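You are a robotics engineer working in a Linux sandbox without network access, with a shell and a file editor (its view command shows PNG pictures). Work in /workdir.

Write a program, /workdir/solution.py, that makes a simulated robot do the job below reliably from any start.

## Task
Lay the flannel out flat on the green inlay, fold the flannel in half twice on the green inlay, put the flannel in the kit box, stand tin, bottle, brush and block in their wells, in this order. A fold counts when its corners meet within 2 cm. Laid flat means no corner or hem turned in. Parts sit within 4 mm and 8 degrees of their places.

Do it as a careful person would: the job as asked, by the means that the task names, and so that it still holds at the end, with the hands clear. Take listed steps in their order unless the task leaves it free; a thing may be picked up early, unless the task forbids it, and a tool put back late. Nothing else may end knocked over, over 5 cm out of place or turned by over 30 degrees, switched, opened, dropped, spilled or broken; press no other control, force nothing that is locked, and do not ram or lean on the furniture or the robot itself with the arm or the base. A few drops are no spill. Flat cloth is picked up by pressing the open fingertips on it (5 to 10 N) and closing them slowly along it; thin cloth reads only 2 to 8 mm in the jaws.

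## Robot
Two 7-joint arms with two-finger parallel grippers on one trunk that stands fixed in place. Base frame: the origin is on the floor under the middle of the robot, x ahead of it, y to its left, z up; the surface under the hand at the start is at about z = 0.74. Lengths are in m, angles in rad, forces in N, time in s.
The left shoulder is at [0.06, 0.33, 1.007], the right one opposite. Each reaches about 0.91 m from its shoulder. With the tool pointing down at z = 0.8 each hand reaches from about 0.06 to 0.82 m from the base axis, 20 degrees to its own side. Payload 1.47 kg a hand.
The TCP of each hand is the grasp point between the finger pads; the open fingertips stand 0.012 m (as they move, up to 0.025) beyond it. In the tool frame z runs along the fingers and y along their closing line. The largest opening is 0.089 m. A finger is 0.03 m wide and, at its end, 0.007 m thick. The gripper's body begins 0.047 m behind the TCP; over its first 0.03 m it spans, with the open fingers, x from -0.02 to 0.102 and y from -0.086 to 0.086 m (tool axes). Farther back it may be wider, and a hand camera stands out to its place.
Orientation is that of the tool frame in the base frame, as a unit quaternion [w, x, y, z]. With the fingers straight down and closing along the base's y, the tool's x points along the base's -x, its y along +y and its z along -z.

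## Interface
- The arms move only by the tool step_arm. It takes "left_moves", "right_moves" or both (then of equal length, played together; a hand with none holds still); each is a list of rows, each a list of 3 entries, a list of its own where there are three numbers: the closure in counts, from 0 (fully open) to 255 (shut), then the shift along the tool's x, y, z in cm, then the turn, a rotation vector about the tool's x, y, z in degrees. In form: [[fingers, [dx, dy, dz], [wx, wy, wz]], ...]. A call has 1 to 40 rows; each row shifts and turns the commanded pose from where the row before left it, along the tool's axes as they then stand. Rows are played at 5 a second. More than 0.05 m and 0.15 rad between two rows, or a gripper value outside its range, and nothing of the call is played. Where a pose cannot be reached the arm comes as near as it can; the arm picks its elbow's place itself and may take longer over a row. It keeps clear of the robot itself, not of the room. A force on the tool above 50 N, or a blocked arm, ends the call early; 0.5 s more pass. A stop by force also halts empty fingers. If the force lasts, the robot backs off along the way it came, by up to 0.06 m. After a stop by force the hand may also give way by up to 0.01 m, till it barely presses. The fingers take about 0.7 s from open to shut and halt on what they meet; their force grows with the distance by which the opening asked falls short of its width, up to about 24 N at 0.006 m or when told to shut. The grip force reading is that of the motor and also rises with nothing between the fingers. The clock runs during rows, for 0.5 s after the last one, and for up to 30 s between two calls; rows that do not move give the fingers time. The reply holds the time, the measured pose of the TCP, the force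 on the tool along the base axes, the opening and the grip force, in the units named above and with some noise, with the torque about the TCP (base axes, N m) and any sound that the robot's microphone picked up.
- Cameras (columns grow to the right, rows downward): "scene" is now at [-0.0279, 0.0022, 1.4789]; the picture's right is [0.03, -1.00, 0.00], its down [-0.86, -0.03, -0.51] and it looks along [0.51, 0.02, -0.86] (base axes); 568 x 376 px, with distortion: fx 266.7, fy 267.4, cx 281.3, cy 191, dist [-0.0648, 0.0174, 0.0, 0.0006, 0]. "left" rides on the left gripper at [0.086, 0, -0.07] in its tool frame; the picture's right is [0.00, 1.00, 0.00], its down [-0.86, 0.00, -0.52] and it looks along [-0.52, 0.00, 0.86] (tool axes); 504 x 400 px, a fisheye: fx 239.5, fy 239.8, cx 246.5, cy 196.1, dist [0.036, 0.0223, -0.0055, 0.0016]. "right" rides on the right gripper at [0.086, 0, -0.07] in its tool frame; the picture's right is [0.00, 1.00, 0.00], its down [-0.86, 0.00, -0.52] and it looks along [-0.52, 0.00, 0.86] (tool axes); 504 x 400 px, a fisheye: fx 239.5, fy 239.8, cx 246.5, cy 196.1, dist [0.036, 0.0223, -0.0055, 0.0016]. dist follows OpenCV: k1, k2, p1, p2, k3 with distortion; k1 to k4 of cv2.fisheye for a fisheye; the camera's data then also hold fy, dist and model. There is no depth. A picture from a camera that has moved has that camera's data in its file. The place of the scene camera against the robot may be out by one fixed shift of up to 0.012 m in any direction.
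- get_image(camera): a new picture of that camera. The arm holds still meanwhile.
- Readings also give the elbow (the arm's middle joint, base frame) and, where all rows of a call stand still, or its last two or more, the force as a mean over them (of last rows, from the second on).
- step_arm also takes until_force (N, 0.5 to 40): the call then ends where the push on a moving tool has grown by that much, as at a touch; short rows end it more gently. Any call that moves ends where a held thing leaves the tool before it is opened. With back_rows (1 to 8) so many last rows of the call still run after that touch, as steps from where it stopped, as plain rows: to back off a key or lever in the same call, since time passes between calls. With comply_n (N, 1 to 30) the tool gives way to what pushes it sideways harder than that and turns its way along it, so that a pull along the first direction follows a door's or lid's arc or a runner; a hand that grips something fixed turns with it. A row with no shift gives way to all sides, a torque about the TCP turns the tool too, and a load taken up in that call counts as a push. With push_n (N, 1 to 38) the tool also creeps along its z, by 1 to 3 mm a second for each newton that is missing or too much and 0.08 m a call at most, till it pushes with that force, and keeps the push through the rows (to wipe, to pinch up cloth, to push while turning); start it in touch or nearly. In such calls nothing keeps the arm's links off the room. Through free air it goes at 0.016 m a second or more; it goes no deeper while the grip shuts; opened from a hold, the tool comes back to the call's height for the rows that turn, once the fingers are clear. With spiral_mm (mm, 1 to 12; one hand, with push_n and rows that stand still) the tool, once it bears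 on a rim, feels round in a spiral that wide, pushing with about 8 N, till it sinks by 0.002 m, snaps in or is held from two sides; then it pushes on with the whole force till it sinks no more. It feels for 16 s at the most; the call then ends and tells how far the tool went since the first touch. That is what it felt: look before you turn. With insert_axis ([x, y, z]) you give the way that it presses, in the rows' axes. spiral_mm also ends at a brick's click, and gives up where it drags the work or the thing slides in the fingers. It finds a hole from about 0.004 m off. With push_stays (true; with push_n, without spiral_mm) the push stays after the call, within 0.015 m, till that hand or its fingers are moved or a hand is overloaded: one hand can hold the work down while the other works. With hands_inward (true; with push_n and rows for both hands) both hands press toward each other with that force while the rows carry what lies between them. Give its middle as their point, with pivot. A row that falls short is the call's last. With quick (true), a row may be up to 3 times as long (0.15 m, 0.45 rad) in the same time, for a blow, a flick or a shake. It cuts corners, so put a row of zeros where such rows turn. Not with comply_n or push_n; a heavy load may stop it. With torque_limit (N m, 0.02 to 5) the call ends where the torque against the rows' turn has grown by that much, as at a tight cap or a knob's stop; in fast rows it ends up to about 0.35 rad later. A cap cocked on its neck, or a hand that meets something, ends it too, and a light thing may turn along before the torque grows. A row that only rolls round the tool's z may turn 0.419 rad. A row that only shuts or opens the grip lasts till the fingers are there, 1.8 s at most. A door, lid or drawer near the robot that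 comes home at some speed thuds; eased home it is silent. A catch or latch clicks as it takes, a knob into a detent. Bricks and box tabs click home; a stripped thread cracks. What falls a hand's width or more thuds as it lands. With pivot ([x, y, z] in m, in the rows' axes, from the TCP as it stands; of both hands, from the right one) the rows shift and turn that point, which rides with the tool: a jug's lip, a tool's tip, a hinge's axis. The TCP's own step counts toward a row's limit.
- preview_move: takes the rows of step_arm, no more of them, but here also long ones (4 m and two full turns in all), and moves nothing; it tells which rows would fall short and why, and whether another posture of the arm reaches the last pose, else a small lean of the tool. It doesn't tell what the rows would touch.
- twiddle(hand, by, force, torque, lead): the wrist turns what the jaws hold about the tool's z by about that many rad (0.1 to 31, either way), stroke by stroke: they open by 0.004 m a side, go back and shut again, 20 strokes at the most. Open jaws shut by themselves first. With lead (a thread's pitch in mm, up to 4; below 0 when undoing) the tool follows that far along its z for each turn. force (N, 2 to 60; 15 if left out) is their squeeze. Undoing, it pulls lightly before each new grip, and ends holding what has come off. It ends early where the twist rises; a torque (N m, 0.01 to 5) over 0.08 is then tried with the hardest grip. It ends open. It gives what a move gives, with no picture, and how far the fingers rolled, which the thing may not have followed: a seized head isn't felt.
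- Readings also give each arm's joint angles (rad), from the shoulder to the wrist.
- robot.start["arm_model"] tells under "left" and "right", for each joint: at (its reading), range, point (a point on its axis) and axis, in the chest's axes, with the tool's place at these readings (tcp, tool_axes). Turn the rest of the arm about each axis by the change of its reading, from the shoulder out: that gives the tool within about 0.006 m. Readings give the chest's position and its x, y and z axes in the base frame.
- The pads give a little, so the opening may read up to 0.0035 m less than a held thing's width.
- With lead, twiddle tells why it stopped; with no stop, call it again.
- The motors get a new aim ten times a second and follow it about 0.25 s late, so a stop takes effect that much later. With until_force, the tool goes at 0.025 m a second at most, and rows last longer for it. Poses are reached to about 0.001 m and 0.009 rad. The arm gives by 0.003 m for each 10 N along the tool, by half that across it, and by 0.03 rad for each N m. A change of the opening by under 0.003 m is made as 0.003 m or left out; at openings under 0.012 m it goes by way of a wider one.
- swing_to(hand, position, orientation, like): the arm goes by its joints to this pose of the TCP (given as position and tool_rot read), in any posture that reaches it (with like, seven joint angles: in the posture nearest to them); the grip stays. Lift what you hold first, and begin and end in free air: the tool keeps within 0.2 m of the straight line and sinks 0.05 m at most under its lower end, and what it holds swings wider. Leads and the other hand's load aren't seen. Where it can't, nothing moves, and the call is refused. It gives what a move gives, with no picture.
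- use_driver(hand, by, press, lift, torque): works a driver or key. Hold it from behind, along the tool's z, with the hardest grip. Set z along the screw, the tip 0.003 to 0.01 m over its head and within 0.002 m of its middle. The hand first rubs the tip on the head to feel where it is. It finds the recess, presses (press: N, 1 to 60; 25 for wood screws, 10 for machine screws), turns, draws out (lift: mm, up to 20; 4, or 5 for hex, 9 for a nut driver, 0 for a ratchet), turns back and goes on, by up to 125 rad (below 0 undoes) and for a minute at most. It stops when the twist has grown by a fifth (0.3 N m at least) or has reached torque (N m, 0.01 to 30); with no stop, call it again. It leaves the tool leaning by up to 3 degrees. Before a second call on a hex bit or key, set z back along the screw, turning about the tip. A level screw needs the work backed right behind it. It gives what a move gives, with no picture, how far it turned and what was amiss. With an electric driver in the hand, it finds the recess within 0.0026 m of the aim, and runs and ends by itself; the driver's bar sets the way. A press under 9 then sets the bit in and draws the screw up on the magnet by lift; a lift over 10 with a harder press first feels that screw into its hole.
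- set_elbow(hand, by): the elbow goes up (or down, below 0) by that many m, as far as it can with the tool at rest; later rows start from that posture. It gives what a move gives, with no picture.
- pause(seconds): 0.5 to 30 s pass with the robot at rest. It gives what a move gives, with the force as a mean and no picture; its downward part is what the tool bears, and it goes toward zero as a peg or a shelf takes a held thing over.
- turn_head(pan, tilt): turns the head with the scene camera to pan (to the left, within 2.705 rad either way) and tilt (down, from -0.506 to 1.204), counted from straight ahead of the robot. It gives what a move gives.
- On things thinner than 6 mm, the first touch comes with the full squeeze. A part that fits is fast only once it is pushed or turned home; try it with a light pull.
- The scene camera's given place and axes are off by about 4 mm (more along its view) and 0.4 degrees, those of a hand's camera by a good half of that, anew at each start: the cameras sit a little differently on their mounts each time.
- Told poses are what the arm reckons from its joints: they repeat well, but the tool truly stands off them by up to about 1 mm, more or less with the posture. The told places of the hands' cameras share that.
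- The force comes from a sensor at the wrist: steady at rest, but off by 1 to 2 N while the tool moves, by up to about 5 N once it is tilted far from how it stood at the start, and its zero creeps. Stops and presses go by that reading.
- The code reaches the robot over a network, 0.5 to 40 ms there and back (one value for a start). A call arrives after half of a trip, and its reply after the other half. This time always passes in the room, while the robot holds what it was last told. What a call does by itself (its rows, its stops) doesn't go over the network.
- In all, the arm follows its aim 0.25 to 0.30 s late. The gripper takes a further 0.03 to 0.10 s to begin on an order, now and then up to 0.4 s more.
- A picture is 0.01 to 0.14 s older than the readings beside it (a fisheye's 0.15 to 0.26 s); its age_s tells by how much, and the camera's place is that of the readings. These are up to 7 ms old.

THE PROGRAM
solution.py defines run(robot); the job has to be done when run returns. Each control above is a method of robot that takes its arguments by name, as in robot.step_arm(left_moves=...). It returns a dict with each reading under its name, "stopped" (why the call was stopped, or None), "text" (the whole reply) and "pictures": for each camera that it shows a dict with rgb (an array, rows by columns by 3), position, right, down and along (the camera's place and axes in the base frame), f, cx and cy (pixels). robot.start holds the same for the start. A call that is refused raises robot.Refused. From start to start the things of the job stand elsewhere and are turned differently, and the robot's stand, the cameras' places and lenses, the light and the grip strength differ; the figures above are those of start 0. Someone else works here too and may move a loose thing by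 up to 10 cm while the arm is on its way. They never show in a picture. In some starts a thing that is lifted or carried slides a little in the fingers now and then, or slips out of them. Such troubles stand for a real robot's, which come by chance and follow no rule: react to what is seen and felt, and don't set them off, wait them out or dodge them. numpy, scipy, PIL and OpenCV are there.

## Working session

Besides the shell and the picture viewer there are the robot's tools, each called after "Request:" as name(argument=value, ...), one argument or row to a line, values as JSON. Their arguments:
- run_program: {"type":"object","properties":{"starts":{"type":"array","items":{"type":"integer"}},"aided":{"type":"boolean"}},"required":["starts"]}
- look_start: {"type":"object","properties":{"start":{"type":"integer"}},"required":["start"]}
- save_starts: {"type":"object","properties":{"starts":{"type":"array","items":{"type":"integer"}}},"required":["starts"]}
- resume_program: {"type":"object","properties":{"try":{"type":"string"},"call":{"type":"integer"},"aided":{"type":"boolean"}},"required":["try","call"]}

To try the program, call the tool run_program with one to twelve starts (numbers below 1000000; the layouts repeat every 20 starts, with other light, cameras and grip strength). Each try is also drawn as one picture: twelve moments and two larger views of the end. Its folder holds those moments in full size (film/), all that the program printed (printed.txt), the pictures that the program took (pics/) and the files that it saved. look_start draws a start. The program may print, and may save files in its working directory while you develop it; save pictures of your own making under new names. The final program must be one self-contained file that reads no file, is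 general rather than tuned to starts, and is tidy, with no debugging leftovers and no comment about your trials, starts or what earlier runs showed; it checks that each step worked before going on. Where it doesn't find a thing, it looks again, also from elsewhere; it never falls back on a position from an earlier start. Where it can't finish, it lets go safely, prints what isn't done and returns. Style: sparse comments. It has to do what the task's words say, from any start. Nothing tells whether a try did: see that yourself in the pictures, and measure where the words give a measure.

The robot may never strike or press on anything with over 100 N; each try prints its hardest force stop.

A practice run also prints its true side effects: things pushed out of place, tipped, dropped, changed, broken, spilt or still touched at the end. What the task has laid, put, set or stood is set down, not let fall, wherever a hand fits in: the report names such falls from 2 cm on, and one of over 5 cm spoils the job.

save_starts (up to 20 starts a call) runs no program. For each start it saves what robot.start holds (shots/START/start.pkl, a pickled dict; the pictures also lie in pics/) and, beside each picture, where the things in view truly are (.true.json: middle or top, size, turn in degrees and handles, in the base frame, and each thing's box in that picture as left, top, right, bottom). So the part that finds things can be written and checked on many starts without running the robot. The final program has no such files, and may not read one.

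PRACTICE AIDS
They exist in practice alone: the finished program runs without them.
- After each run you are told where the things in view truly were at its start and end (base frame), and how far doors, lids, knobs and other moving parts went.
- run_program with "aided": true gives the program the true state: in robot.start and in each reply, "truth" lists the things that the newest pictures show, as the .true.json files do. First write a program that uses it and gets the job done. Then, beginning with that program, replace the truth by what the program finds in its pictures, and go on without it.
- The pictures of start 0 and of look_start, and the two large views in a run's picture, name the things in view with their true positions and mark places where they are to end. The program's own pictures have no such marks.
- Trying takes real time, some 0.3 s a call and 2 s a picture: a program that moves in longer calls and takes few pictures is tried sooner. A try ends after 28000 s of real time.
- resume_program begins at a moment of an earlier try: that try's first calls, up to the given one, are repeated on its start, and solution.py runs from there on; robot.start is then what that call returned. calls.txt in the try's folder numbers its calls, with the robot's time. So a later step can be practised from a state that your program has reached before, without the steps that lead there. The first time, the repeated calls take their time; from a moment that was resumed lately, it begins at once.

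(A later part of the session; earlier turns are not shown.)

```bash
cd /workdir && sed -n 420,540p src/85_flannel.py; cat src/90_run.py; cat src/50_cloth.py
```

```text
                if hands.hover(tries[0]) and self.unmoved(shape, tries[0]) and hands.pinch(tries, 9, taken):
                    rise, lay = stages(Hold(hands.poses(), apart))
                    if hands.go(rise, 0.03, rest=2) and hands.go(lay, 0.028):
                        hands.release(HANDS, onward)
                        return True
            except Unreachable:
                pass
            hands.abandon(self.home)
            break
        return False

    def lay_folded(self, hold, mid, angle, rolls):
        """Stages that hang the flannel in two halves from a hold and lay it down with the fold at a place."""
        hands, onward = self.hands, toward(angle - 90)
        rise = [hands.pair(hold, hold.mid, z, hold.angle) for z in (0.09, 0.17)]
        rise += hands.glide(hold, (hold.mid, 0.175, hold.angle), (mid + LAY_FOLD[0][0] * onward, 0.175, angle))
        return rise, [hands.pair(hold, mid + u * onward, z, angle, roll=roll) for (u, z), roll in zip(LAY_FOLD, rolls)]

    def fold_once(self, shape):
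        quad = Quad(shape)
        k = quad.facing(toward(88))
        ends = quad.middles[[k, k - 2]] + 0.004 * across(unit(quad.middles[k] - quad.mid))
        mid = self.home + (0.01, 0) + 0.06 * toward(-65)
        self.drape(shape, ridge(*ends), lambda hold: self.lay_folded(hold, mid, 25, (0, 0, 5, 10, 15)), 0.02 * toward(-65))
        return self.overview(mid - 0.06 * toward(-65), 0.42, 0.005)

    def align(self, shape):
        return shape

    def fold_twice(self, shape):
        quad = Quad(shape)
        k = min(np.argsort(quad.sides)[2:], key=lambda side: -quad.middles[side] @ toward(115))
        hem, e = quad.middles[k], across(unit(quad.middles[k - 1] - quad.middles[k - 3]))
        e *= np.sign(e @ toward(115))
        spots = [(hem - inset * e, hem - 0.146 * e) for inset in (0.004, 0.002, 0.006, 0.0)]
        mid = self.home + (0.09, -0.05)

        def taken(hand):
            return hand == 'right' or self.is_lifted(hand, hem - 0.008 * e)

        self.drape(shape, spots, lambda hold: self.lay_folded(hold, mid, 90, (0,) * 5), (0, 0), 15.0, taken)
        return self.overview(mid - (0.055, 0), 0.26, 0.008)

    def is_lifted(self, hand, xy):
        """Whether a hand sees the bare inlay at a place under its pinch."""
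        cam = self.table.look(hand)
        spots = [at(xy + 0.003 * toward(angle), self.table.z + 0.002) for angle in range(0, 360, 45)]
        return np.median(cam.sample(cam.red, np.array(spots))) < 0.2

    def is_folded(self, shape, times):
        """Whether the silhouette is as small and trim as it is when the corners meet."""
        quad = Quad(shape)
        short, long = np.sort(quad.sides).reshape(2, 2)
        over = np.r_[2 * (short - SIDE / 2), long - SIDE if times == 1 else 2 * (long - SIDE / 2)]
        return over.min() > -0.025 and over.max() < 0.03 and quad.blunt < 0.016 and quad.stray < 0.014

    def scoop(self, poses, back):
        """Close on a fold from beyond it, with the inner fingers staying where they stand."""
        hands = self.hands
        self.rig.move(hands.ways([hands.raised(poses, 0.035, 0.036), poses]), 0.02)
        hands.press(HANDS, [0.036, 0.036, 0.03, 0.025, 0.019, 0.0135, 0, 0, 0], 7, {h: 0.9 * back for h in HANDS})

    def into_box(self, shape):
        """Take the folded flannel by its fold and slide it into the box over the near rim."""
        hands, box, quad = self.hands, self.scene.box, Quad(shape)
        k = quad.facing(toward(0))
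        e = unit(quad.corners[(k + 1) % 4] - quad.corners[k])
        back, bay = across(e), box.world(Box.BAY)
        poses = {h: hands.pose(h, quad.middles[k] + 0.013 * back + SIDES[h] * 0.069 * e, 0.006,
                               bearing(SIDES[h] * e), 7 * back - SIDES[h] * 15 * e) for h in HANDS}

        def stages(hold, angle, height, sway, roll):
            onward = toward(angle - 90)
            lifted, over = (hold.mid + 0.1 * back, height, hold.angle), (bay + LAY_IN_BOX[0][0] * onward, height, angle)
            rise = [hands.pair(hold, hold.mid + u * back, z, hold.angle) for u, z in ((0.01, 0.045), (0.05, 0.12), (0.1, 0.19))]
            carry = [hands.pair(hold, *lifted, roll=roll), *hands.glide(hold, lifted, over, roll=roll, sway=sway)]
            lay = [hands.pair(hold, bay + u * onward, z, angle, roll=roll * share, sway=sway)
                   for (u, z), share in zip(LAY_IN_BOX, (1.0, 0.8, 0.6, 0.4, 0.3))]
            return rise, carry, lay

        square = wrap(box.yaw - 85, 90) + 85
        for way in itertools.product(square + np.array([0, 5, -5, 10, -10]), (0.26, 0.22), (0, 10, 18), (0, 15, 30, 40)):
            try:
                if not hands.feasible(sum(stages(Hold(poses, 15.0), *way), []), poses):
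                    continue
                if not hands.hover(poses, 0.036) or not self.unmoved(shape, poses, 0.008):
                    return
                self.scoop(poses, back)
                hold = Hold(hands.poses(), 15.0)
                hold.span -= 0.004
                rise, carry, lay = stages(hold, *way)
            except Unreachable:
                continue
            if hands.go(rise, 0.03) and hands.go(carry, 0.03) and hands.go(lay, 0.02, until_force=12):
                hands.release()
                return
            break
        hands.abandon(self.home)

    def is_in_box(self, shape):
        return np.abs(self.scene.box.local(shape.line) - Box.BAY).max() < 0.106 and self.is_folded(shape, 2)

    def put_away(self):
        shape = self.overview()
        for _ in range(ATTEMPTS):
            shape = self.align(self.fold_once(self.flatten(shape)))
            if not self.is_folded(shape, 1):
                continue
            shape = self.fold_twice(shape)
            if not self.is_folded(shape, 2):
                continue
            self.scene.find_box()
            self.into_box(shape)
            shape = self.overview(self.scene.box.world(Box.BAY), 0.3, 0.016)
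            if self.is_in_box(shape):
                return
        raise Trouble('the flannel is not folded in the box')
def run(robot):
    rig = Rig(robot)
    table = Table(rig)
    table.survey(table.read(Cam(robot.start['pictures']['scene']), 'scene'))
    table.calibrate()
    scene = Scene(table)
    scene.survey([kind.name for kind in KINDS])
    try:
        Flannel(scene).put_away()
        if ITEMS:
            table.park('left')
            scene.survey([kind.name for kind in KINDS])
            scene.study_box('tin')
            for kind in KINDS:
                Stower(scene).stow(kind)
    except Trouble as trouble:
        print('Not done:', trouble)
    table.park()
SIDE = 0.312


class Shape:
    """The flannel's silhouette on the table, with its pointed places."""

    def __init__(self, grid, mask):
        self.grid, self.mask = grid, mask
        self.area = mask.sum() * grid.cell ** 2
        self.mid = grid.xy[mask].mean(0)
        line = ndimage.gaussian_filter1d(grid.outline(mask), 1.0, axis=0, mode='wrap')
        if np.sum(line[:, 0] * np.roll(line[:, 1], -1) - line[:, 1] * np.roll(line[:, 0], -1)) < 0:
            line = line[::-1]
        arc = np.r_[0, np.cumsum(np.linalg.norm(np.diff(line, axis=0, append=line[:1]), axis=1))]
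        even = np.arange(0, arc[-1], 0.002)
        self.line = np.stack([np.interp(even, arc, np.r_[c, c[0]]) for c in line.T], -1)

    def cover(self, xy, radius):
        offsets = self.grid.cell * (np.argwhere(disc(radius / self.grid.cell)) - np.ceil(radius / self.grid.cell))
        return float(self.grid.read(self.mask, xy + offsets).mean())

    def nearest(self, xy):
        return self.line[np.argmin(np.linalg.norm(self.line - xy, axis=1))]

    def tips(self, widest=140):
        """Convex vertices as (place, inward direction, angle)."""
        a, b = np.roll(self.line, 11, 0) - self.line, np.roll(self.line, -11, 0) - self.line
        angle = np.degrees(np.arctan2(b[:, 0] * a[:, 1] - b[:, 1] * a[:, 0], np.sum(a * b, 1))) % 360
        peaks = np.flatnonzero((angle == ndimage.minimum_filter1d(angle, 19, mode='wrap')) & (angle < widest))
        return [(self.line[i], unit(unit(a[i]) + unit(b[i])), angle[i]) for i in peaks]

    def bulge(self, a, b):
        """How far the outline strays from the straight line between two of its points."""
        i, j = sorted(np.argmin(np.linalg.norm(self.line - end, axis=1)) for end in (a, b))
        off = np.abs((self.line - a) @ across(unit(b - a)))
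        return min(off[i:j + 1].max(), np.r_[off[j:], off[:i + 1]].max())

    def pinch_near(self, xy, closing, opening, share=0.6):
        """The pinch nearest to a place at which both fingertips stand on cloth."""
        steps = np.arange(-0.06, 0.0601, 0.002)
        spots = xy + np.stack(np.meshgrid(steps, steps), -1).reshape(-1, 2)
        pad = np.array([u * across(closing) + v * closing for u in np.linspace(-0.014, 0.014, 8) for v in (-0.002, 0.002)])
        stand = [self.grid.read(self.mask, spots[:, None] + pad + s * (opening / 2 + 0.003) * closing).mean(1)
                 for s in (-1, 1)]
        cost = np.linalg.norm(spots - xy, axis=1) + 0.3 * np.maximum(share - np.minimum(*stand), 0)
        return spots[np.argmin(cost)]


class Quad:
    """The four-sided figure that fits a silhouette, with its corners counterclockwise."""

    def __init__(self, shape):
        line = np.roll(shape.line, -np.argmax(np.linalg.norm(shape.line - shape.mid, axis=1)), 0)
        opposite = np.argmax(np.linalg.norm(line - line[0], axis=1))
        off = (line - line[0]) @ across(line[opposite] - line[0])
        ends = [0, np.argmin(off[:opposite]), opposite, opposite + np.argmax(off[opposite:]), len(line)]
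        edges = []
        for i, j in zip(ends, ends[1:]):
            part = line[np.linspace(0.9 * i + 0.1 * j, 0.1 * i + 0.9 * j, 60).astype(int) % len(line)]
            normal = np.linalg.svd(part - part.mean(0))[2][1]
            edges.append(np.r_[normal, normal @ part.mean(0)])
        pairs = np.stack([np.roll(edges, 1, 0), edges], 1)
        self.corners = np.array([np.linalg.lstsq(pair[:, :2], pair[:, 2], rcond=None)[0] for pair in pairs])
        following = np.roll(self.corners, -1, 0)
        self.mid, self.middles = self.corners.mean(0), (self.corners + following) / 2
        self.sides = np.linalg.norm(following - self.corners, axis=1)
        self.diagonals = np.linalg.norm(self.corners[:2] - self.corners[2:], axis=1)
        ways = (following - self.corners) / self.sides[:, None]
        self.outward = np.array([unit(way) for way in np.roll(ways, 1, 0) - ways])
        self.gaps = np.array([np.linalg.norm(line - corner, axis=1).min() for corner in self.corners])
        self.blunt = self.gaps.max()
        self.stray = np.abs(line @ np.array(edges)[:, :2].T - np.array(edges)[:, 2]).min(1).max()

    def shifts(self, side):
        """The shortest moves that take the corners to those of a square."""
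        spokes = (self.corners - self.mid) @ (1, 1j)
        turns = 1j ** np.arange(4)
        moves = side / np.sqrt(2) * turns * np.exp(1j * np.angle(np.sum(spokes / turns))) - spokes
        return np.c_[moves.real, moves.imag]

    def corner_at(self, xy):
        return int(np.argmin(np.linalg.norm(self.corners - xy, axis=1)))

    def facing(self, direction):
        """The number of the side that faces most toward a direction."""
        return int(np.argmax([unit(middle - self.mid) @ direction for middle in self.middles]))


def cloth_plan(table, cam, height=0.003):
    """Plan views of where a picture shows the flannel, and of where it can tell."""
    grid, z = table.grid, table.z + height
    sure = (cam.blue < -0.52) & (cam.red > 0.2) & (cam.red < 0.56) & (cam.value > 25) & ~cam.hidden
    likely = (cam.red > 0.19) & (cam.blue < -0.2) & (cam.value > 12) & ~cam.hidden
    sure, likely = (grid.warp(cam, image, z) > 0.5 for image in (sure, likely))
    on_inlay = np.all((grid.xy > table.low + 0.006) & (grid.xy < table.high - 0.006), -1)
    sure = largest(grow(shrink(sure, 1), 2)) & sure
    mask = sure | (likely & on_inlay & grow(sure, 5))
    mask = ndimage.binary_fill_holes(shrink(grow(mask, 1.5), 1.5))
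    return largest(mask), grid.warp(cam, cam.hidden, z, 1.0) < 0.5
```

```bash
cd /workdir && cat src/40_table.py; cat dev/harness.py dev/h2.py dev/h3.py dev/x9.py dev/x10.py mk.sh lg.sh
```

```text
WALL_MARGIN = 0.012


class Grid:
    """A plan view of the table: cell (i, j) lies at origin + cell * (i, j)."""

    def __init__(self, low, high, cell):
        self.origin, self.cell = np.array(low[:2], float), cell
        self.shape = tuple(np.ceil((np.array(high[:2]) - self.origin) / cell).astype(int))
        self.xy = self.world(np.stack(np.indices(self.shape), -1))

    def world(self, ij):
        return self.origin + self.cell * np.asarray(ij, float)

    def index(self, xy):
        return (np.asarray(xy)[..., :2] - self.origin) / self.cell

    def warp(self, cam, image, z, fill=0.0):
        px = cam.project(np.dstack([self.xy, np.full(self.shape, z)])).astype(np.float32)
        return cv2.remap(image.astype(np.float32), px[..., 0], px[..., 1], cv2.INTER_LINEAR,
                         borderMode=cv2.BORDER_CONSTANT, borderValue=(fill,) * 4)

    def read(self, plan, xy):
        ij = self.index(xy)
        return ndimage.map_coordinates(plan.astype(np.float32), np.moveaxis(ij, -1, 0), order=1)

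    def outline(self, mask):
        found, _ = cv2.findContours(mask.astype(np.uint8), cv2.RETR_EXTERNAL, cv2.CHAIN_APPROX_NONE)
        return self.world(max(found, key=cv2.contourArea)[:, 0, ::-1])


def disc(radius):
    r = int(np.ceil(radius))
    return (np.hypot(*np.mgrid[-r:r + 1, -r:r + 1]) <= radius + 0.01).astype(np.uint8)


def grow(mask, radius):
    return cv2.dilate(mask.astype(np.uint8), disc(radius)) > 0


def shrink(mask, radius):
    return cv2.erode(mask.astype(np.uint8), disc(radius)) > 0


def largest(mask):
    labels, n = ndimage.label(mask)
    if n == 0:
        return mask
    return labels == 1 + np.argmax(np.bincount(labels.ravel())[1:])


def tints(cam, balance=(0.0, 0.0), blur=0.7):
    """Per pixel: log red/green and log blue/green less a camera's cast, and the brightness."""
    rgb = cv2.GaussianBlur(cam.rgb.astype(np.float32), (0, 0), blur)
    logs = np.log(rgb + 4)
    return logs[..., 0] - logs[..., 1] - balance[0], logs[..., 2] - logs[..., 1] - balance[1], rgb.max(-1)


def own_gripper(cam, p, R, opening):
    """The pixels of a hand camera that its gripper or the lens' rim may cover."""
    rows, cols = np.indices((cam.h, cam.w))
    hidden = np.uint8((np.hypot(cols - cam.c[0], rows - cam.c[1]) > 1.1 * cam.f[0]) | (rows - cam.c[1] > 138))
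    profile = np.array([(0, 0.001), (0.009, 0.001), (0, -0.055), (0.03, -0.045), (0.06, -0.06)])
    profile += (opening / 2 - 0.0007, fingertip(opening))
    for side in (-1, 1):
        finger = np.array([(x, side * y, z) for x in (-0.016, 0.016) for y, z in profile])
        cv2.fillConvexPoly(hidden, cv2.convexHull(np.int32(np.round(cam.project(p + finger @ R.T)))), 1)
    return hidden > 0


class Table:
    """The table top with the green inlay, and each camera's colour cast measured on the inlay."""

    def __init__(self, rig):
        self.rig = rig
        self.z = 0.74
        rig.ceiling = self.z + 0.1
        self.balance = {}
        self.mount = {}

    def weigh(self, cam, camera):
        red, blue, value = tints(cam, blur=2.0)
        usable = (value > 50) & ~cam.hidden
        if camera in HANDS:
            xy = cam.on_plane(np.moveaxis(np.indices((cam.h, cam.w))[::-1], 0, -1), self.z)[..., :2]
            usable &= np.all((xy > self.low) & (xy < self.high), -1)
        if usable.sum() > 3000:
            green = largest(usable & (red < np.percentile(red[usable], 2) + 0.06))
            self.balance[camera] = (float(np.median(red[green])), float(np.median(blue[green])))

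    def read(self, cam, camera):
        cam.mounted(self.mount.get(camera, np.zeros(6)))
        cam.hidden = np.zeros((cam.h, cam.w), bool)
        if camera in HANDS:
            cam.hidden = own_gripper(cam, self.rig.place(camera), self.rig.axes(camera), self.rig.width(camera))
        if camera not in self.balance:
            self.weigh(cam, camera)
        cam.cast = self.balance.get(camera, self.balance['scene'])
        cam.red, cam.blue, cam.value = tints(cam, cam.cast)
        wood = np.hypot(cam.red - 0.45, cam.blue + 0.29) < 0.06
        green = (np.hypot(cam.red, cam.blue) < 0.06) & ~cam.hidden
        cam.level = cam.value / np.median(np.r_[cam.value[wood], 1.25 * cam.value[green], 160.0])
        return cam

    def look(self, camera):
        return self.read(self.rig.look(camera), camera)

    def on_inlay(self, xy, margin=0.0):
        return bool(np.all(xy[:2] > self.low + margin) and np.all(xy[:2] < self.high - margin))

    def vantage(self, hand, xy, height, heading, lean=13.0):
        """The pose that puts a hand's camera at a height over a place."""
        eye = at(xy + 0.1 * height * toward(heading), self.z + height)
        return self.rig.reach(hand, lambda R: eye - R @ EYE, heading, lean * toward(heading))

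    def parking(self, hand):
        side = SIDES[hand]
        p = at((max(self.mid[0] - 0.1, 0.4), self.mid[1] - 0.04 + side * 0.35), self.z + 0.25)
        return self.rig.reach(hand, lambda R: p, side * 30.0)

    def park(self, *hands):
        return self.rig.fly({h: [(*self.parking(h), 0.04)] for h in hands or HANDS})

    def view(self, hand, xy, height, heading, lean=13.0, opening=0.0887):
        """A picture of a place from a hand's camera, or None if the hand can't get there."""
        try:
            pose = self.vantage(hand, xy, height, heading, lean)
        except Unreachable:
            return None
        return self.look(hand) if self.rig.fly({hand: [(*pose, opening)]}) else None

    def survey(self, cam):
        """Find the inlay and the table's right end, where the wall stands, in a scene picture."""
        grid = Grid((0.1, -1.0), (1.2, 0.8), 0.004)
        green = grid.warp(cam, (np.abs(cam.red) < 0.09) & (np.abs(cam.blue) < 0.1) & (cam.value > 40), self.z) > 0.5
        green = largest(grow(shrink(green, 2), 2))
        if green.sum() * grid.cell ** 2 < 0.08:
            return False
        points = grid.xy[green]
        low, high = points.min(0), points.max(0)
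        if np.any(high - low < 0.42) or np.any(high - low > 0.56):
            return False
        self.low, self.high, self.mid = low, high, (low + high) / 2
        wood = grid.warp(cam, (cam.red > 0.3) & (cam.blue < -0.14), self.z) > 0.5
        wood = grow(shrink(wood, 2), 2)[np.abs(grid.xy[:, 0, 0] - self.mid[0]) < 0.24]
        self.rig.wall = float(np.percentile(grid.xy[0, wood[wood.any(1)].argmax(1), 1], 20)) + WALL_MARGIN
        self.grid = Grid((self.low[0] - 0.06, self.rig.wall), self.high + (0.12, 0.2), 0.002)
        return True

    def border(self, cam):
        """Pixels on the inlay's border, and the side that each lies on: near, right, far, left."""
        offsets = np.arange(-0.035, 0.0351, 0.0005)
        rgb = (cam.rgb / 255.0) ** 2.2
        warmth = rgb[..., 0] - rgb[..., 1] * np.exp(2.2 * cam.cast[0])
        pixels, sides = [], []
        for side in range(4):
            axis, out = side % 2, np.eye(3)[side % 2] * (1 if side > 1 else -1)
            run = np.arange(self.low[1 - axis] + 0.03, self.high[1 - axis] - 0.03, 0.006)
            spots = np.full((len(run), 3), self.z)
            spots[:, axis], spots[:, 1 - axis] = (self.high if side > 1 else self.low)[axis], run
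            lines = spots[:, None] + offsets[:, None] * out
            red, warm, hidden = cam.sample(cam.red, lines), cam.sample(warmth, lines), cam.sample(cam.hidden, lines, 1.0)
            for line, tint, level, unseen in zip(lines, red, warm, hidden):
                i = int(np.argmax(tint > 0.22))
                if not 14 <= i < len(offsets) - 16 or unseen[i - 14:i + 16].any():
                    continue
                if np.abs(tint[i - 14:i - 8]).max() < 0.1 and tint[i + 8:i + 16].min() > 0.34:
                    low, high = level[i - 12:i - 8].mean(), level[i + 8:i + 12].mean()
                    share = np.clip((level[i - 8:i + 9] - low) / (high - low), -0.1, 1.1)
                    pixels.append(cam.project(line[i + 8] - out * 0.0005 * (share.sum() - 0.5)))
                    sides.append(side)
        return np.reshape(pixels, (-1, 2)), np.array(sides, int)

    def fit_mounts(self, cams):
        """The hand cameras' mount errors under which the inlay's border is one rectangle in all pictures."""
        seen = [(HANDS.index(hand), cam, *self.border(cam)) for hand, cam in cams]
        seen = [(k, cam, cam.rays(px) @ cam.rot, sides) for k, cam, px, sides in seen if len(sides) > 10]
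        scale = np.r_[[0.002] * 3, [0.004] * 3]
        rough = np.r_[self.low - self.mid, self.high - self.mid, 0.0]

        def misfit(v):
            parts = [v[:12], (v[12:] - rough) / 0.02]
            for k, cam, rays, sides in seen:
                cam.mounted(v[6 * k:6 * k + 6] * scale)
                d = rays @ cam.rot.T
                distance = (self.z - cam.pos[2]) / d[:, 2]
                xy = ((cam.pos + d * distance[:, None])[:, :2] - self.mid) @ turn(UP * v[16])[:2, :2]
                off = xy[np.arange(len(sides)), sides % 2] - v[12:16][sides]
                parts.append(off * -d[:, 2] / (0.002 * distance + 0.0004))
            return np.concatenate(parts)

        best = optimize.least_squares(misfit, np.r_[np.zeros(12), rough], loss='soft_l1').x
        self.mount.update(left=best[:6] * scale, right=best[6:12] * scale)
        self.rig.wall += (best[13] + best[15]) / 2
        self.low, self.high = self.mid + best[12:14], self.mid + best[14:16]
        self.mid = (self.low + self.high) / 2

    def calibrate(self):
        cams = []
        self.park()
        for hand in HANDS:
            middle, corner = self.mid + (-0.05, SIDES[hand] * 0.06), self.mid + (-0.2, SIDES[hand] * 0.19)
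            az = self.rig.azimuth(hand, corner)
            views = [(middle, 0.42, 0), (middle, 0.42, -90), *[(corner, 0.23, az + a) for a in (-140, -50, 45, 135)],
                     (middle, 0.42, 90)]
            cams += [(hand, cam) for cam in (self.view(hand, *view) for view in views) if cam]
            self.park(hand)
        self.fit_mounts(cams)



import time, pickle, os
LOG=open('log.txt','w')
def log(*a):
    print(*[np.round(x,3).tolist() if isinstance(x,np.ndarray) else (round(x,4) if isinstance(x,float) else x) for x in a],file=LOG,flush=True)
SIG={0: [0.3876, 0.0573, 1.0599, 0.3857, -0.2556, 1.0872], 1: [0.3799, 0.0943, 1.0846, 0.4148, -0.2048, 1.0568], 2: [0.4628, -0.0019, 1.0597, 0.3746, -0.272, 1.0838], 3: [0.4435, 0.131, 0.9928, 0.4373, -0.3595, 1.0657], 4: [0.5456, 0.023, 1.0247, 0.4425, -0.3324, 1.0427], 5: [0.458, 0.0667, 1.0228, 0.4466, -0.4063, 1.0471], 6: [0.459, 0.1976, 1.0661, 0.4168, -0.201, 1.0218], 7: [0.4353, 0.1566, 1.0369, 0.4126, -0.2095, 1.0839], 8: [0.5431, 0.2445, 0.9837, 0.4229, -0.1883, 1.0356], 9: [0.4124, 0.2106, 1.0703, 0.4273, -0.1774, 1.0203], 10: [0.4446, 0.128, 1.0173, 0.4519, -0.3261, 0.9855], 11: [0.3824, 0.0851, 1.0727, 0.4457, -0.3304, 0.9954], 12: [0.382, 0.0863, 1.0654, 0.4189, -0.1965, 1.0215], 13: [0.4242, 0.1855, 1.0547, 0.4494, -0.2082, 0.9867], 14: [0.4311, 0.1686, 1.0001, 0.5445, -0.2361, 0.9974], 15: [0.4528, 0.096, 1.0515, 0.4699, -0.4212, 1.0164], 16: [0.3804, 0.0925, 1.0735, 0.4689, -0.2561, 1.003], 17: [0.3783, 0.1026, 1.0764, 0.4141, -0.206, 1.0503], 18: [0.445, 0.1275, 1.0225, 0.4028, -0.2274, 1.0442], 19: [0.4343, 0.158, 0.996, 0.4686, -0.256, 0.9996]}
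def layout(robot):
    v=np.array(robot.start['left_position']+robot.start['right_position'])
    return min(SIG,key=lambda k:np.linalg.norm(v-SIG[k]))
STATE={'n':0,'truth':None,'tag':'','t0':time.time()}
_call=Rig.call
def call(self,name,**k):
    t=time.time(); STATE['n']+=1
    try: r=_call(self,name,**k)
    except self.robot.Refused as e:
        log('#',STATE['n'],name,'REFUSED',e); raise
    if r.get('truth'): STATE['truth']=r['truth']
    extra=[l for l in r['text'].split('head pan')[-1].split('\n')[1:] if not l.startswith('stopped')] if 'head pan' in r['text'] else ''
    hs=[h for h in HANDS if h+'_moves' in k or k.get('hand')==h]
    log('#',STATE['n'],name,k.get('camera',''),'t=%s'%r.get('t'),'(%.0f)'%(time.time()-t),(r.get('stopped') or '')[:110],extra or '',
        *['%s %s F%s w%s/%s'%(h[0],r[h+'_position'],r[h+'_force'],r[h+'_gripper_width'],r[h+'_finger_force']) for h in hs if h+'_position' in r])
    if name=='get_image':
        pickle.dump({'pic':r['pictures'][k['camera']],'cam':k['camera'],'truth':r.get('truth'),'last':{a:b for a,b in self.now.items() if a not in('pictures','arm_model')}},open('p%03d_%s.pkl'%(STATE['n'],STATE['tag'] or k['camera']),'wb'))
    return r
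Rig.call=call
_play=Rig.play
def play(self,poses,**k):
    why=_play(self,poses,**k)
    off={h:norm(self.place(h)-p[-1][0]) for h,p in poses.items()}
    if not why and max(off.values())>0.004 and not k.get('push_n'): log('   SHORT',{h:round(v,3) for h,v in off.items()},[l for l in self.now['text'].split('\n') if not l.startswith(('left_','right_','chest','head','t:'))],*[self.joints(h) for h in off])
    return why
Rig.play=play
def true(name,top=False):
    for x in STATE['truth'] or []:
        if x['name']==name and (name!='kit box' or ('top' in x)==top): return x
def corners(say=True):
    f=true('flannel')
    if f and say: log('   TRUE cloth',f['own_corners'],f['lies_open'],f['top_z'],{k:v for k,v in f.items() if k not in('own_corners','lies_open','top_z','name','corners','centre')})
    return f and np.array(f['own_corners'])
def snap(rig,cam,tag):
    STATE['tag']=tag; c=rig.look(cam); STATE['tag']=''; return c
def boot(robot,n):
    "rig and table at a resumed moment of start n"
    s=pickle.load(open('/workdir/shots/%d/start.pkl'%n,'rb'))
    robot.start.setdefault('arm_model',s['arm_model'])
    if 'left_position' not in robot.start: robot.start.update(robot.pause(seconds=0.5))
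    rig=Rig(robot); t=Table(rig); t.survey(t.read(Cam(s['pictures']['scene']),'scene')); STATE['truth']=robot.start.get('truth'); return rig,t
def save_state(scene):
    t=scene.table
    pickle.dump({'table':{k:v for k,v in t.__dict__.items() if k not in('rig','grid')},'wall':t.rig.wall,'box':(scene.box.mid,scene.box.yaw,scene.box.z),'things':[(x.kind.name,x.mid,x.axes) for x in scene.things.values()]},open('state.pkl','wb'))
def boot2(robot,run):
    n=int(run.split('start')[-1])%20
    rig,t=boot(robot,n); s=pickle.load(open('/workdir/runs/%s/state.pkl'%run,'rb')); t.__dict__.update(s['table']); rig.wall=s['wall']
    sc=Scene(t); sc.box=Box(*s['box']); K={k.name:k for k in KINDS}; sc.things={n:Thing(K[n],m,a) for n,m,a in s['things']}
    return rig,t,sc
def variant():
    "next number from a counter shared by parallel tries"
    for k in range(100):
        try: os.mkdir('/workdir/state/v%d'%k); return k
        except FileExistsError: pass
FULL={'tin':'polish tin','bottle':'cleaner bottle','brush':'round brush','block':'buffing block'}
def cmp(th):
    x=th and true(FULL[th.kind.name])
    return th and (th.kind.name,np.round(th.mid,4).tolist(),'tilt %.1f match %.2f'%(th.tilt,th.match),x and ('err',np.round((th.mid-x['centre'])*1e3,1).tolist(),x['tilt']))
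def wrapm(cls,name,after,tag=None):
    f=getattr(cls,name)
    def g(self,*a,**k):
        if tag: STATE['tag']=tag
        r=f(self,*a,**k); after(self,r,*a); return r
    setattr(cls,name,g)
wrapm(Scene,'survey',lambda s,r,*a:log('SURVEY',s.box.mid,s.box.yaw,*[cmp(t) for t in s.things.values()]),'survey')
wrapm(Scene,'inspect',lambda s,r,*a:log('INSPECT',cmp(r)),'insp')
wrapm(Scene,'study_box',lambda s,r,*a:log('BOX',s.box.mid.round(4).tolist(),s.box.yaw,true('kit box') and true('kit box')['centre']),'box')
wrapm(Scene,'is_seated',lambda s,r,k,c:log('SEATED',r,k.name,s.box.well(k.name).round(4).tolist(),true(FULL[k.name])))
for nm in('seat','stand','lay'): wrapm(Stower,'plan_'+nm,lambda s,r,th,nm=nm:log('PLAN',nm,r and (np.round(th.held_from(*r[0]).axis,2).tolist(),np.round(r[1].mid,3).tolist(),round(aim_of(r[0][1])[0]))))
wrapm(Stower,'pick',lambda s,r,*a:log('PICK',r),'pre')
wrapm(Stower,'carry',lambda s,r,*a:log('CARRY',r))
wrapm(Stower,'insert',lambda s,r,*a:log('INSERT',r))
def cloth_obstacle(t,cam):
    m=cloth_plan(t,cam)[0]; g=t.grid; d=(ndimage.distance_transform_edt(~m)*g.cell).astype(np.float32); f=Scene.distance
    def distance(self,points,skip=None):
        ij=np.clip(np.round(g.index(points)).astype(int),0,np.array(g.shape)-1)
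        return np.minimum(f(self,points,skip),np.hypot(d[ij[...,0],ij[...,1]],np.maximum(points[...,2]-0.77,0))+0.02)
    Scene.distance=distance
def qs(s):
    q=Quad(s); return 'area %.2f sides %s diag %s blunt %.0f stray %.0f'%(s.area/SIDE**2,np.round(q.sides*1e3).astype(int).tolist(),np.round(q.diagonals*1e3).astype(int).tolist(),q.blunt*1e3,q.stray*1e3)
def tc():
    f=true('flannel')
    if not f: return ''
    C=np.array(f['own_corners']); D=np.round(1e3*np.array([norm(C[i]-C[j]) for i,j in((0,1),(1,2),(2,3),(3,0),(0,2),(1,3))])).astype(int).tolist()
    return '| open %s d %s'%(f['lies_open'],D)
def tuck(s):
    f=true('flannel')
    if not f or s.area<0.7*SIDE**2: return ''
    q=Quad(s); C=np.array(f['own_corners'])[:,:2]; k=q.facing(toward(0))
    return 'tuck FR,FL,NL,NR %s'%[int(1e3*np.linalg.norm(C-q.corners[(k+i)%4],axis=1).min()) for i in range(4)]
wrapm(Flannel,'overview',lambda s,r,*a:log('VIEW',STATE['n'],qs(r),tc(),tuck(r)),'over')
wrapm(Flannel,'closer',lambda s,r,sh,h,tip:r[1] is None and log('GONE',h,tip),'close')
wrapm(Flannel,'unmoved',lambda s,r,*a:r or log('MOVED'),'hover')
wrapm(Flannel,'draw_out',lambda s,r,*a:(STATE.update(tag='cone'),log('DRAW',STATE['n'],r)))
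wrapm(Flannel,'plan_spread',lambda s,r,*a:log('SPREAD',r and (np.round(r[0]['left'],2).tolist(),np.round(r[0]['right'],2).tolist(),[round(x) for x in r[2].values()],r[3])))
wrapm(Flannel,'hang_and_lay',lambda s,r,*a:log('LAID',STATE['n'],r,round(norm(np.subtract(*s.let_go_at)),3) if r else ''))
for nm in('smooth','wipe_open','turn_over','fetch','flatten','drape','into_box'): wrapm(Flannel,nm,lambda s,r,*a,nm=nm:log(nm.upper(),STATE['n'],r if isinstance(r,bool) else ''))
wrapm(Flannel,'is_folded',lambda s,r,sh,k:log('FOLDED',k,r))
wrapm(Flannel,'is_in_box',lambda s,r,sh:log('INBOX',r,np.abs(s.scene.box.local(sh.line)-Box.BAY).max(0)))
wrapm(Pincers,'abandon',lambda s,r,*a:log('ABANDON',STATE['n']))
wrapm(Pincers,'pinch',lambda s,r,t,*a:log('PINCH',STATE['n'],r,[s.rig.width(h) for h in t[0]]))
wrapm(Pincers,'go',lambda s,r,*a:r or log('GOFAIL',STATE['n'],[s.rig.width(h) for h in HANDS]))
wrapm(Table,'fit_mounts',lambda *a:0); STATE['tag']='cal'
_run=run
def run(robot):
    STATE['truth']=robot.start.get('truth')
    try: _run(robot)
    except Exception:
        import traceback; log('CRASH',traceback.format_exc()); print('crash')
    log('END',STATE['n'],round(time.time()-STATE['t0']))
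wrapm(Flannel,'is_lifted',lambda s,r,h,xy:log('LIFTED',STATE['n'],r,s.rig.width(h),tc()),'lift')
wrapm(Pincers,'unpinch',lambda s,r,h,*a:h and log('UNPINCH',STATE['n']))
LIMIT=1650
_ov=Flannel.overview
def overview(self,*a,**k):
    if STATE.get('flat') and time.time()-STATE['t0']>LIMIT: raise Trouble('time')
    return _ov(self,*a,**k)
Flannel.overview=overview
_fl=Flannel.flatten
def flatten(self,s):
    STATE['flat']=True; s=_fl(self,s); STATE['flat']=False
    C=np.array(true('flannel')['own_corners']); STATE['top']=np.argsort(C[:,0])[:2]; STATE['C']=C; log('NOTE flat',C); return s
Flannel.flatten=flatten
def pairs():
    C=np.array(true('flannel')['own_corners'])[:,:2]; T=STATE['top']; out=[]
    for t in T:
        b=[k for k in ((t+1)%4,(t-1)%4) if k not in T][0]; out.append((C[t],C[b]))
    return sorted(out,key=lambda p:p[0][0])
def rel(): return [[int(round(1e3*(t-b)@toward(a))) for a in(115,25)] for t,b in pairs()]
def peek(self,tag,eye,h,heading,lean,op=0.0887):
    STATE['tag']=tag; return self.table.view('left',eye-0.1*h*toward(heading),h,heading,lean,op)
def align(self,shape):
    log('NOTE fold1',rel())
    if not self.is_folded(shape,1): return shape
    e,u=toward(115),toward(25)
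    for rep in range(2):
        q=Quad(shape); hem=q.middles[q.facing(e)]
        peek(self,'hemA',hem+0.11*e,0.17,115,-15)
        peek(self,'hemB',hem+0.08*e,0.11,115,-5)
        if rep==0:
            for s in(-1,1): peek(self,'hemC',hem+0.16*e+s*0.13*u,0.11,115,-15)
        P=pairs(); d=np.array([b-0.005*e-t for t,b in P])
        if rep or np.linalg.norm(d,axis=1).max()<0.004: break
        spots=np.array([t-0.022*e-s*0.022*u for (t,b),s in zip(P,(-1,1))])
        self.rig.move({'left':[(self.rig.place('left')+UP*0.08,None)]})
        self.smooth(shape,spots,d,0.005)
        shape=self.overview(shape.mid,0.42,0.005); log('NOTE aligned',np.round(d*1e3).tolist(),rel(),'bottom moved',[np.round(1e3*(b1-b0)).tolist() for (_,b0),(_,b1) in zip(P,pairs())])
    self.rig.move({'left':[(self.rig.place('left')+UP*0.08,None)]})
    return shape
Flannel.align=align
_f2=Flannel.fold_twice
def fold_twice(self,shape):
    shape=_f2(self,shape); log('NOTE fold2',np.array(true('flannel')['own_corners']))
    if shape.area<0.33*SIDE**2:
        q=Quad(shape); c=q.corners[q.corner_at(q.mid+(-1,1))]
        peek(self,'stackA',c+(-0.07,0.08),0.12,110,-10); peek(self,'stackB',c+(0.04,0.1),0.12,90,-10)
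        self.rig.move({'left':[(self.rig.place('left')+UP*0.1,None)]})
    return shape
Flannel.fold_twice=fold_twice
ATTEMPTS=3
V=variant()
D,W,TOE,BACK=[(0.02,0.036,30,0.002),(0.02,0.036,55,0.002),(0.02,0.036,0,0.002)][V]
CORNER=D; PINCH=W
CLOSING[:]=[W,W,W,W-0.009,W-0.018,0.0135,0,0]
Shape.pinch_near=lambda self,xy,*a: xy
def pics(rig,tag,cams=('scene','left')):
    for c in cams: snap(rig,c,tag+c[0])
def hang_and_lay(self, end, side, slack):
    hands, rig = self.hands, self.rig
    hold = Hold(hands.poses())
    hold.span-=0.01
    hands.go([hands.pair(hold,hold.mid,0.1,hold.angle)])
    for h in HANDS: hold.turn[h]+=SIDES[h]*side*TOE
    if not hands.go(self.lay_flat(hold, end, side,None,0.29)[0], 0.04, rest=2): return False
    span = hold.span
    before = norm(rig.place('left') - rig.place('right'))
    felt = rig.move(hands.ways(self.lay_flat(hold, end, side, span + 0.06,0.29)[1][:1]), 0.02, until_force=2.0)
    span += norm(rig.place('left') - rig.place('right')) - before - BACK
    log('NOTE span',hold.span,span,bool(felt))
    st=self.lay_flat(hold, end, side, span,0.29)[1]
    pics(rig,'hang',('scene',))
    hands.go(st); pics(rig,'end')
    self.let_go_at = [rig.place(h)[:2] for h in HANDS]
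    hands.press(HANDS, OPENING, 5)
    hands.lift(HANDS, 0.1)
    return False
Flannel.hang_and_lay=hang_and_lay
def run(robot):
    rig,t,sc=boot2(robot,'037_start17'); f=Flannel(sc); log('variant',V)
    try:
        s=f.overview(); f.spread(s,*f.plan_spread(s,Quad(s))); f.overview()
    except Trouble as e: log('NOTE trouble',repr(e))
#!/bin/sh
cd /workdir; cat src/*.py dev/harness.py "$@" > solution.py; python3 -m py_compile solution.py; date
#!/bin/bash
# compact cloth log: ./lg.sh 027 [starts]
r=$1; shift
for d in $(if [ $# -gt 0 ]; then for n in "$@"; do echo runs/${r}_start$n; done; else ls -d runs/${r}_start* | sort -V; fi); do echo "== $d"
grep -E "^(variant|VIEW|DRAW|SPREAD|PINCH|GOFAIL|GONE|MOVED|ABANDON|SMOOTH|TURN_OVER|DRAPE|LIFTED|UNPINCH|WIPE_OPEN|FLATTEN|FOLD|FOLDED|INTO_BOX|INBOX|FETCH|CRASH|END|NOTE)" $d/log.txt | sed -E 's/^SPREAD.*, (-?1)\)/s\1/; s/^PINCH [0-9]+ True/P/; s/^SMOOTH [0-9]+ True/SM/; s/^WIPE_OPEN [0-9]+/WIPE/; s/^DRAW [0-9]+ True/D/; s/, /,/g; s/0\.00//g; s/ FR,FL,NL,NR//; s/area 0?/a/; s/sides //; s/diag //; s/blunt /b/; s/stray /s/; s/open 0?//; s/ \| / /' | tr '\n' ' ' | sed 's/VIEW/\n/g'; echo; done
```

```bash
cd /workdir && ls runs | tail -8; cat runs/046_start17*/log.txt | head -40; ls runs/046_start17* | head -40
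```

```text
039_start17
040_start17
041_start17
042_start17
043_start17
044_start17
045_start17
046_start17
variant 2
# 1 step_arm  t=116.6 (3)   r [0.3999, -0.2395, 0.9906] F[0.1, -0.2, 0.1] w0.0411/0.2
# 2 step_arm  t=117.8 (2)   l [0.3875, 0.1805, 1.0766] F[-0.5, -0.1, -0.1] w0.0403/0.1
# 3 get_image left t=None (2)  
VIEW 3 area 0.60 sides [261, 298, 128, 364] diag [441, 304] blunt 12 stray 16 | open 0.59 d [162, 288, 239, 297, 437, 143] 
SPREAD ([0.38, 0.23], [0.52, -0.03], [343, 73], -1)
# 4 swing_to  t=120.3 (3)   l [0.4012, 0.2243, 0.8588] F[-0.1, -0.2, -0.2] w0.0403/0.1
# 5 swing_to  t=122.3 (3)   r [0.5267, -0.0131, 0.8589] F[0.3, -0.7, -0.4] w0.0411/0.1
# 6 get_image left t=None (2)  
# 7 get_image right t=None (1)  
# 8 step_arm  t=124.8 (5)   l [0.3984, 0.2256, 0.7695] F[-0.2, 0.1, -0.4] w0.0356/0.0 r [0.5261, -0.0147, 0.7688] F[0.3, -0.5, -0.2] w0.0351/0.0
# 9 step_arm  t=127.0 (10)   l [0.4158, 0.2206, 0.766] F[-1.7, 0.5, 7.9] w0.0/22.4 r [0.5333, 0.0013, 0.7658] F[0.2, -1.8, 6.6] w0.0021/28.0
# 10 step_arm  t=128.3 (5)   l [0.4144, 0.2207, 0.8024] F[-0.4, 0.1, -0.4] w0.0/23.0 r [0.5314, 0.001, 0.8005] F[0.0, 0.0, 0.1] w0.0021/27.8
   SHORT {'left': 0.004, 'right': 0.006} ["left joints allow a turn about the tool's z of: [2.967, -2.967]", "right joints allow a turn about the tool's z of: [4.189, -2.967]"] [0.239, -0.01, 0.059, 2.602, 0.007, 0.546, -0.012] [0.365, 0.578, 0.283, 1.772, -0.209, 0.826, -0.518]
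# 11 step_arm  t=129.4 (4)   l [0.4038, 0.2234, 0.769] F[-0.4, 0.4, -0.4] w0.0359/0.0
# 12 step_arm  t=131.6 (10)   l [0.4203, 0.2184, 0.7662] F[-2.1, 1.3, 8.8] w0.0044/4.5
# 13 step_arm  t=132.9 (5)   l [0.4201, 0.2184, 0.8022] F[-0.5, 0.0, -0.4] w0.0021/28.0
   SHORT {'left': 0.004} ["left joints allow a turn about the tool's z of: [2.967, -2.967]"] [0.236, 0.007, 0.065, 2.583, -0.003, 0.55, 0.003]
PINCH 13 True [0.0021, 0.0021]
# 14 step_arm  t=133.9 (5)   l [0.4221, 0.2143, 0.8656] F[-0.1, -0.3, -0.4] w0.0021/27.5 r [0.5287, 0.0055, 0.8648] F[0.5, 0.2, 0.1] w0.0021/28.2
# 15 step_arm  t=138.1 (22)   l [0.725, 0.2973, 1.1316] F[-1.1, 0.0, -0.2] w0.0021/27.3 r [0.718, 0.0543, 1.1349] F[0.4, -0.1, -0.1] w0.0021/27.8
# 16 step_arm  t=140.5 (11) stopped in row 2 (right hand): the force on the tool changed by as much as was asked; the commanded pose now l  l [0.7255, 0.3188, 1.1319] F[-0.9, -1.6, 0.1] w0.0021/28.0 r [0.7185, 0.0346, 1.1334] F[0.5, 1.2, -0.5] w0.0021/28.0
NOTE span 0.234 0.2732 True
# 17 get_image scene t=None (4)  
# 18 step_arm  t=145.7 (25)   l [0.3063, 0.3159, 0.7716] F[0.0, -0.3, -0.2] w0.0021/28.2 r [0.3019, 0.0442, 0.7731] F[0.5, 0.3, 0.2] w0.0021/27.9
# 19 get_image scene t=None (1)  
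# 20 get_image left t=None (2)  
# 21 step_arm  t=148.1 (10)   l [0.3064, 0.3169, 0.7651] F[-0.7, 1.1, 5.3] w0.0468/0.3 r [0.3022, 0.045, 0.7643] F[-0.8, -0.7, 6.1] w0.0468/0.4
# 22 step_arm  t=149.4 (3)   l [0.3062, 0.3175, 0.8638] F[-0.1, 0.1, -0.7] w0.0468/0.1 r [0.3023, 0.045, 0.8614] F[0.6, 0.0, -0.1] w0.0468/0.0
# 23 step_arm  t=151.5 (3)   r [0.4011, -0.2403, 0.9894] F[0.4, 0.0, 0.0] w0.0408/0.0
# 24 step_arm  t=153.3 (2)   l [0.3892, 0.1812, 1.0761] F[-0.9, 0.2, -0.3] w0.0408/0.1
# 25 get_image left t=None (2)  
VIEW 25 area 0.89 sides [301, 310, 260, 305] diag [442, 387] blunt 5 stray 9 | open 0.86 d [302, 306, 245, 307, 444, 373] tuck FR,FL,NL,NR [7, 2, 12, 3]
calls.txt
film
film.png
log.txt
p003_over.pkl
p006_close.pkl
p007_close.pkl
p017_hangs.pkl
p019_ends.pkl
p020_endl.pkl
p025_over.pkl
pics
printed.txt
solution.py
```

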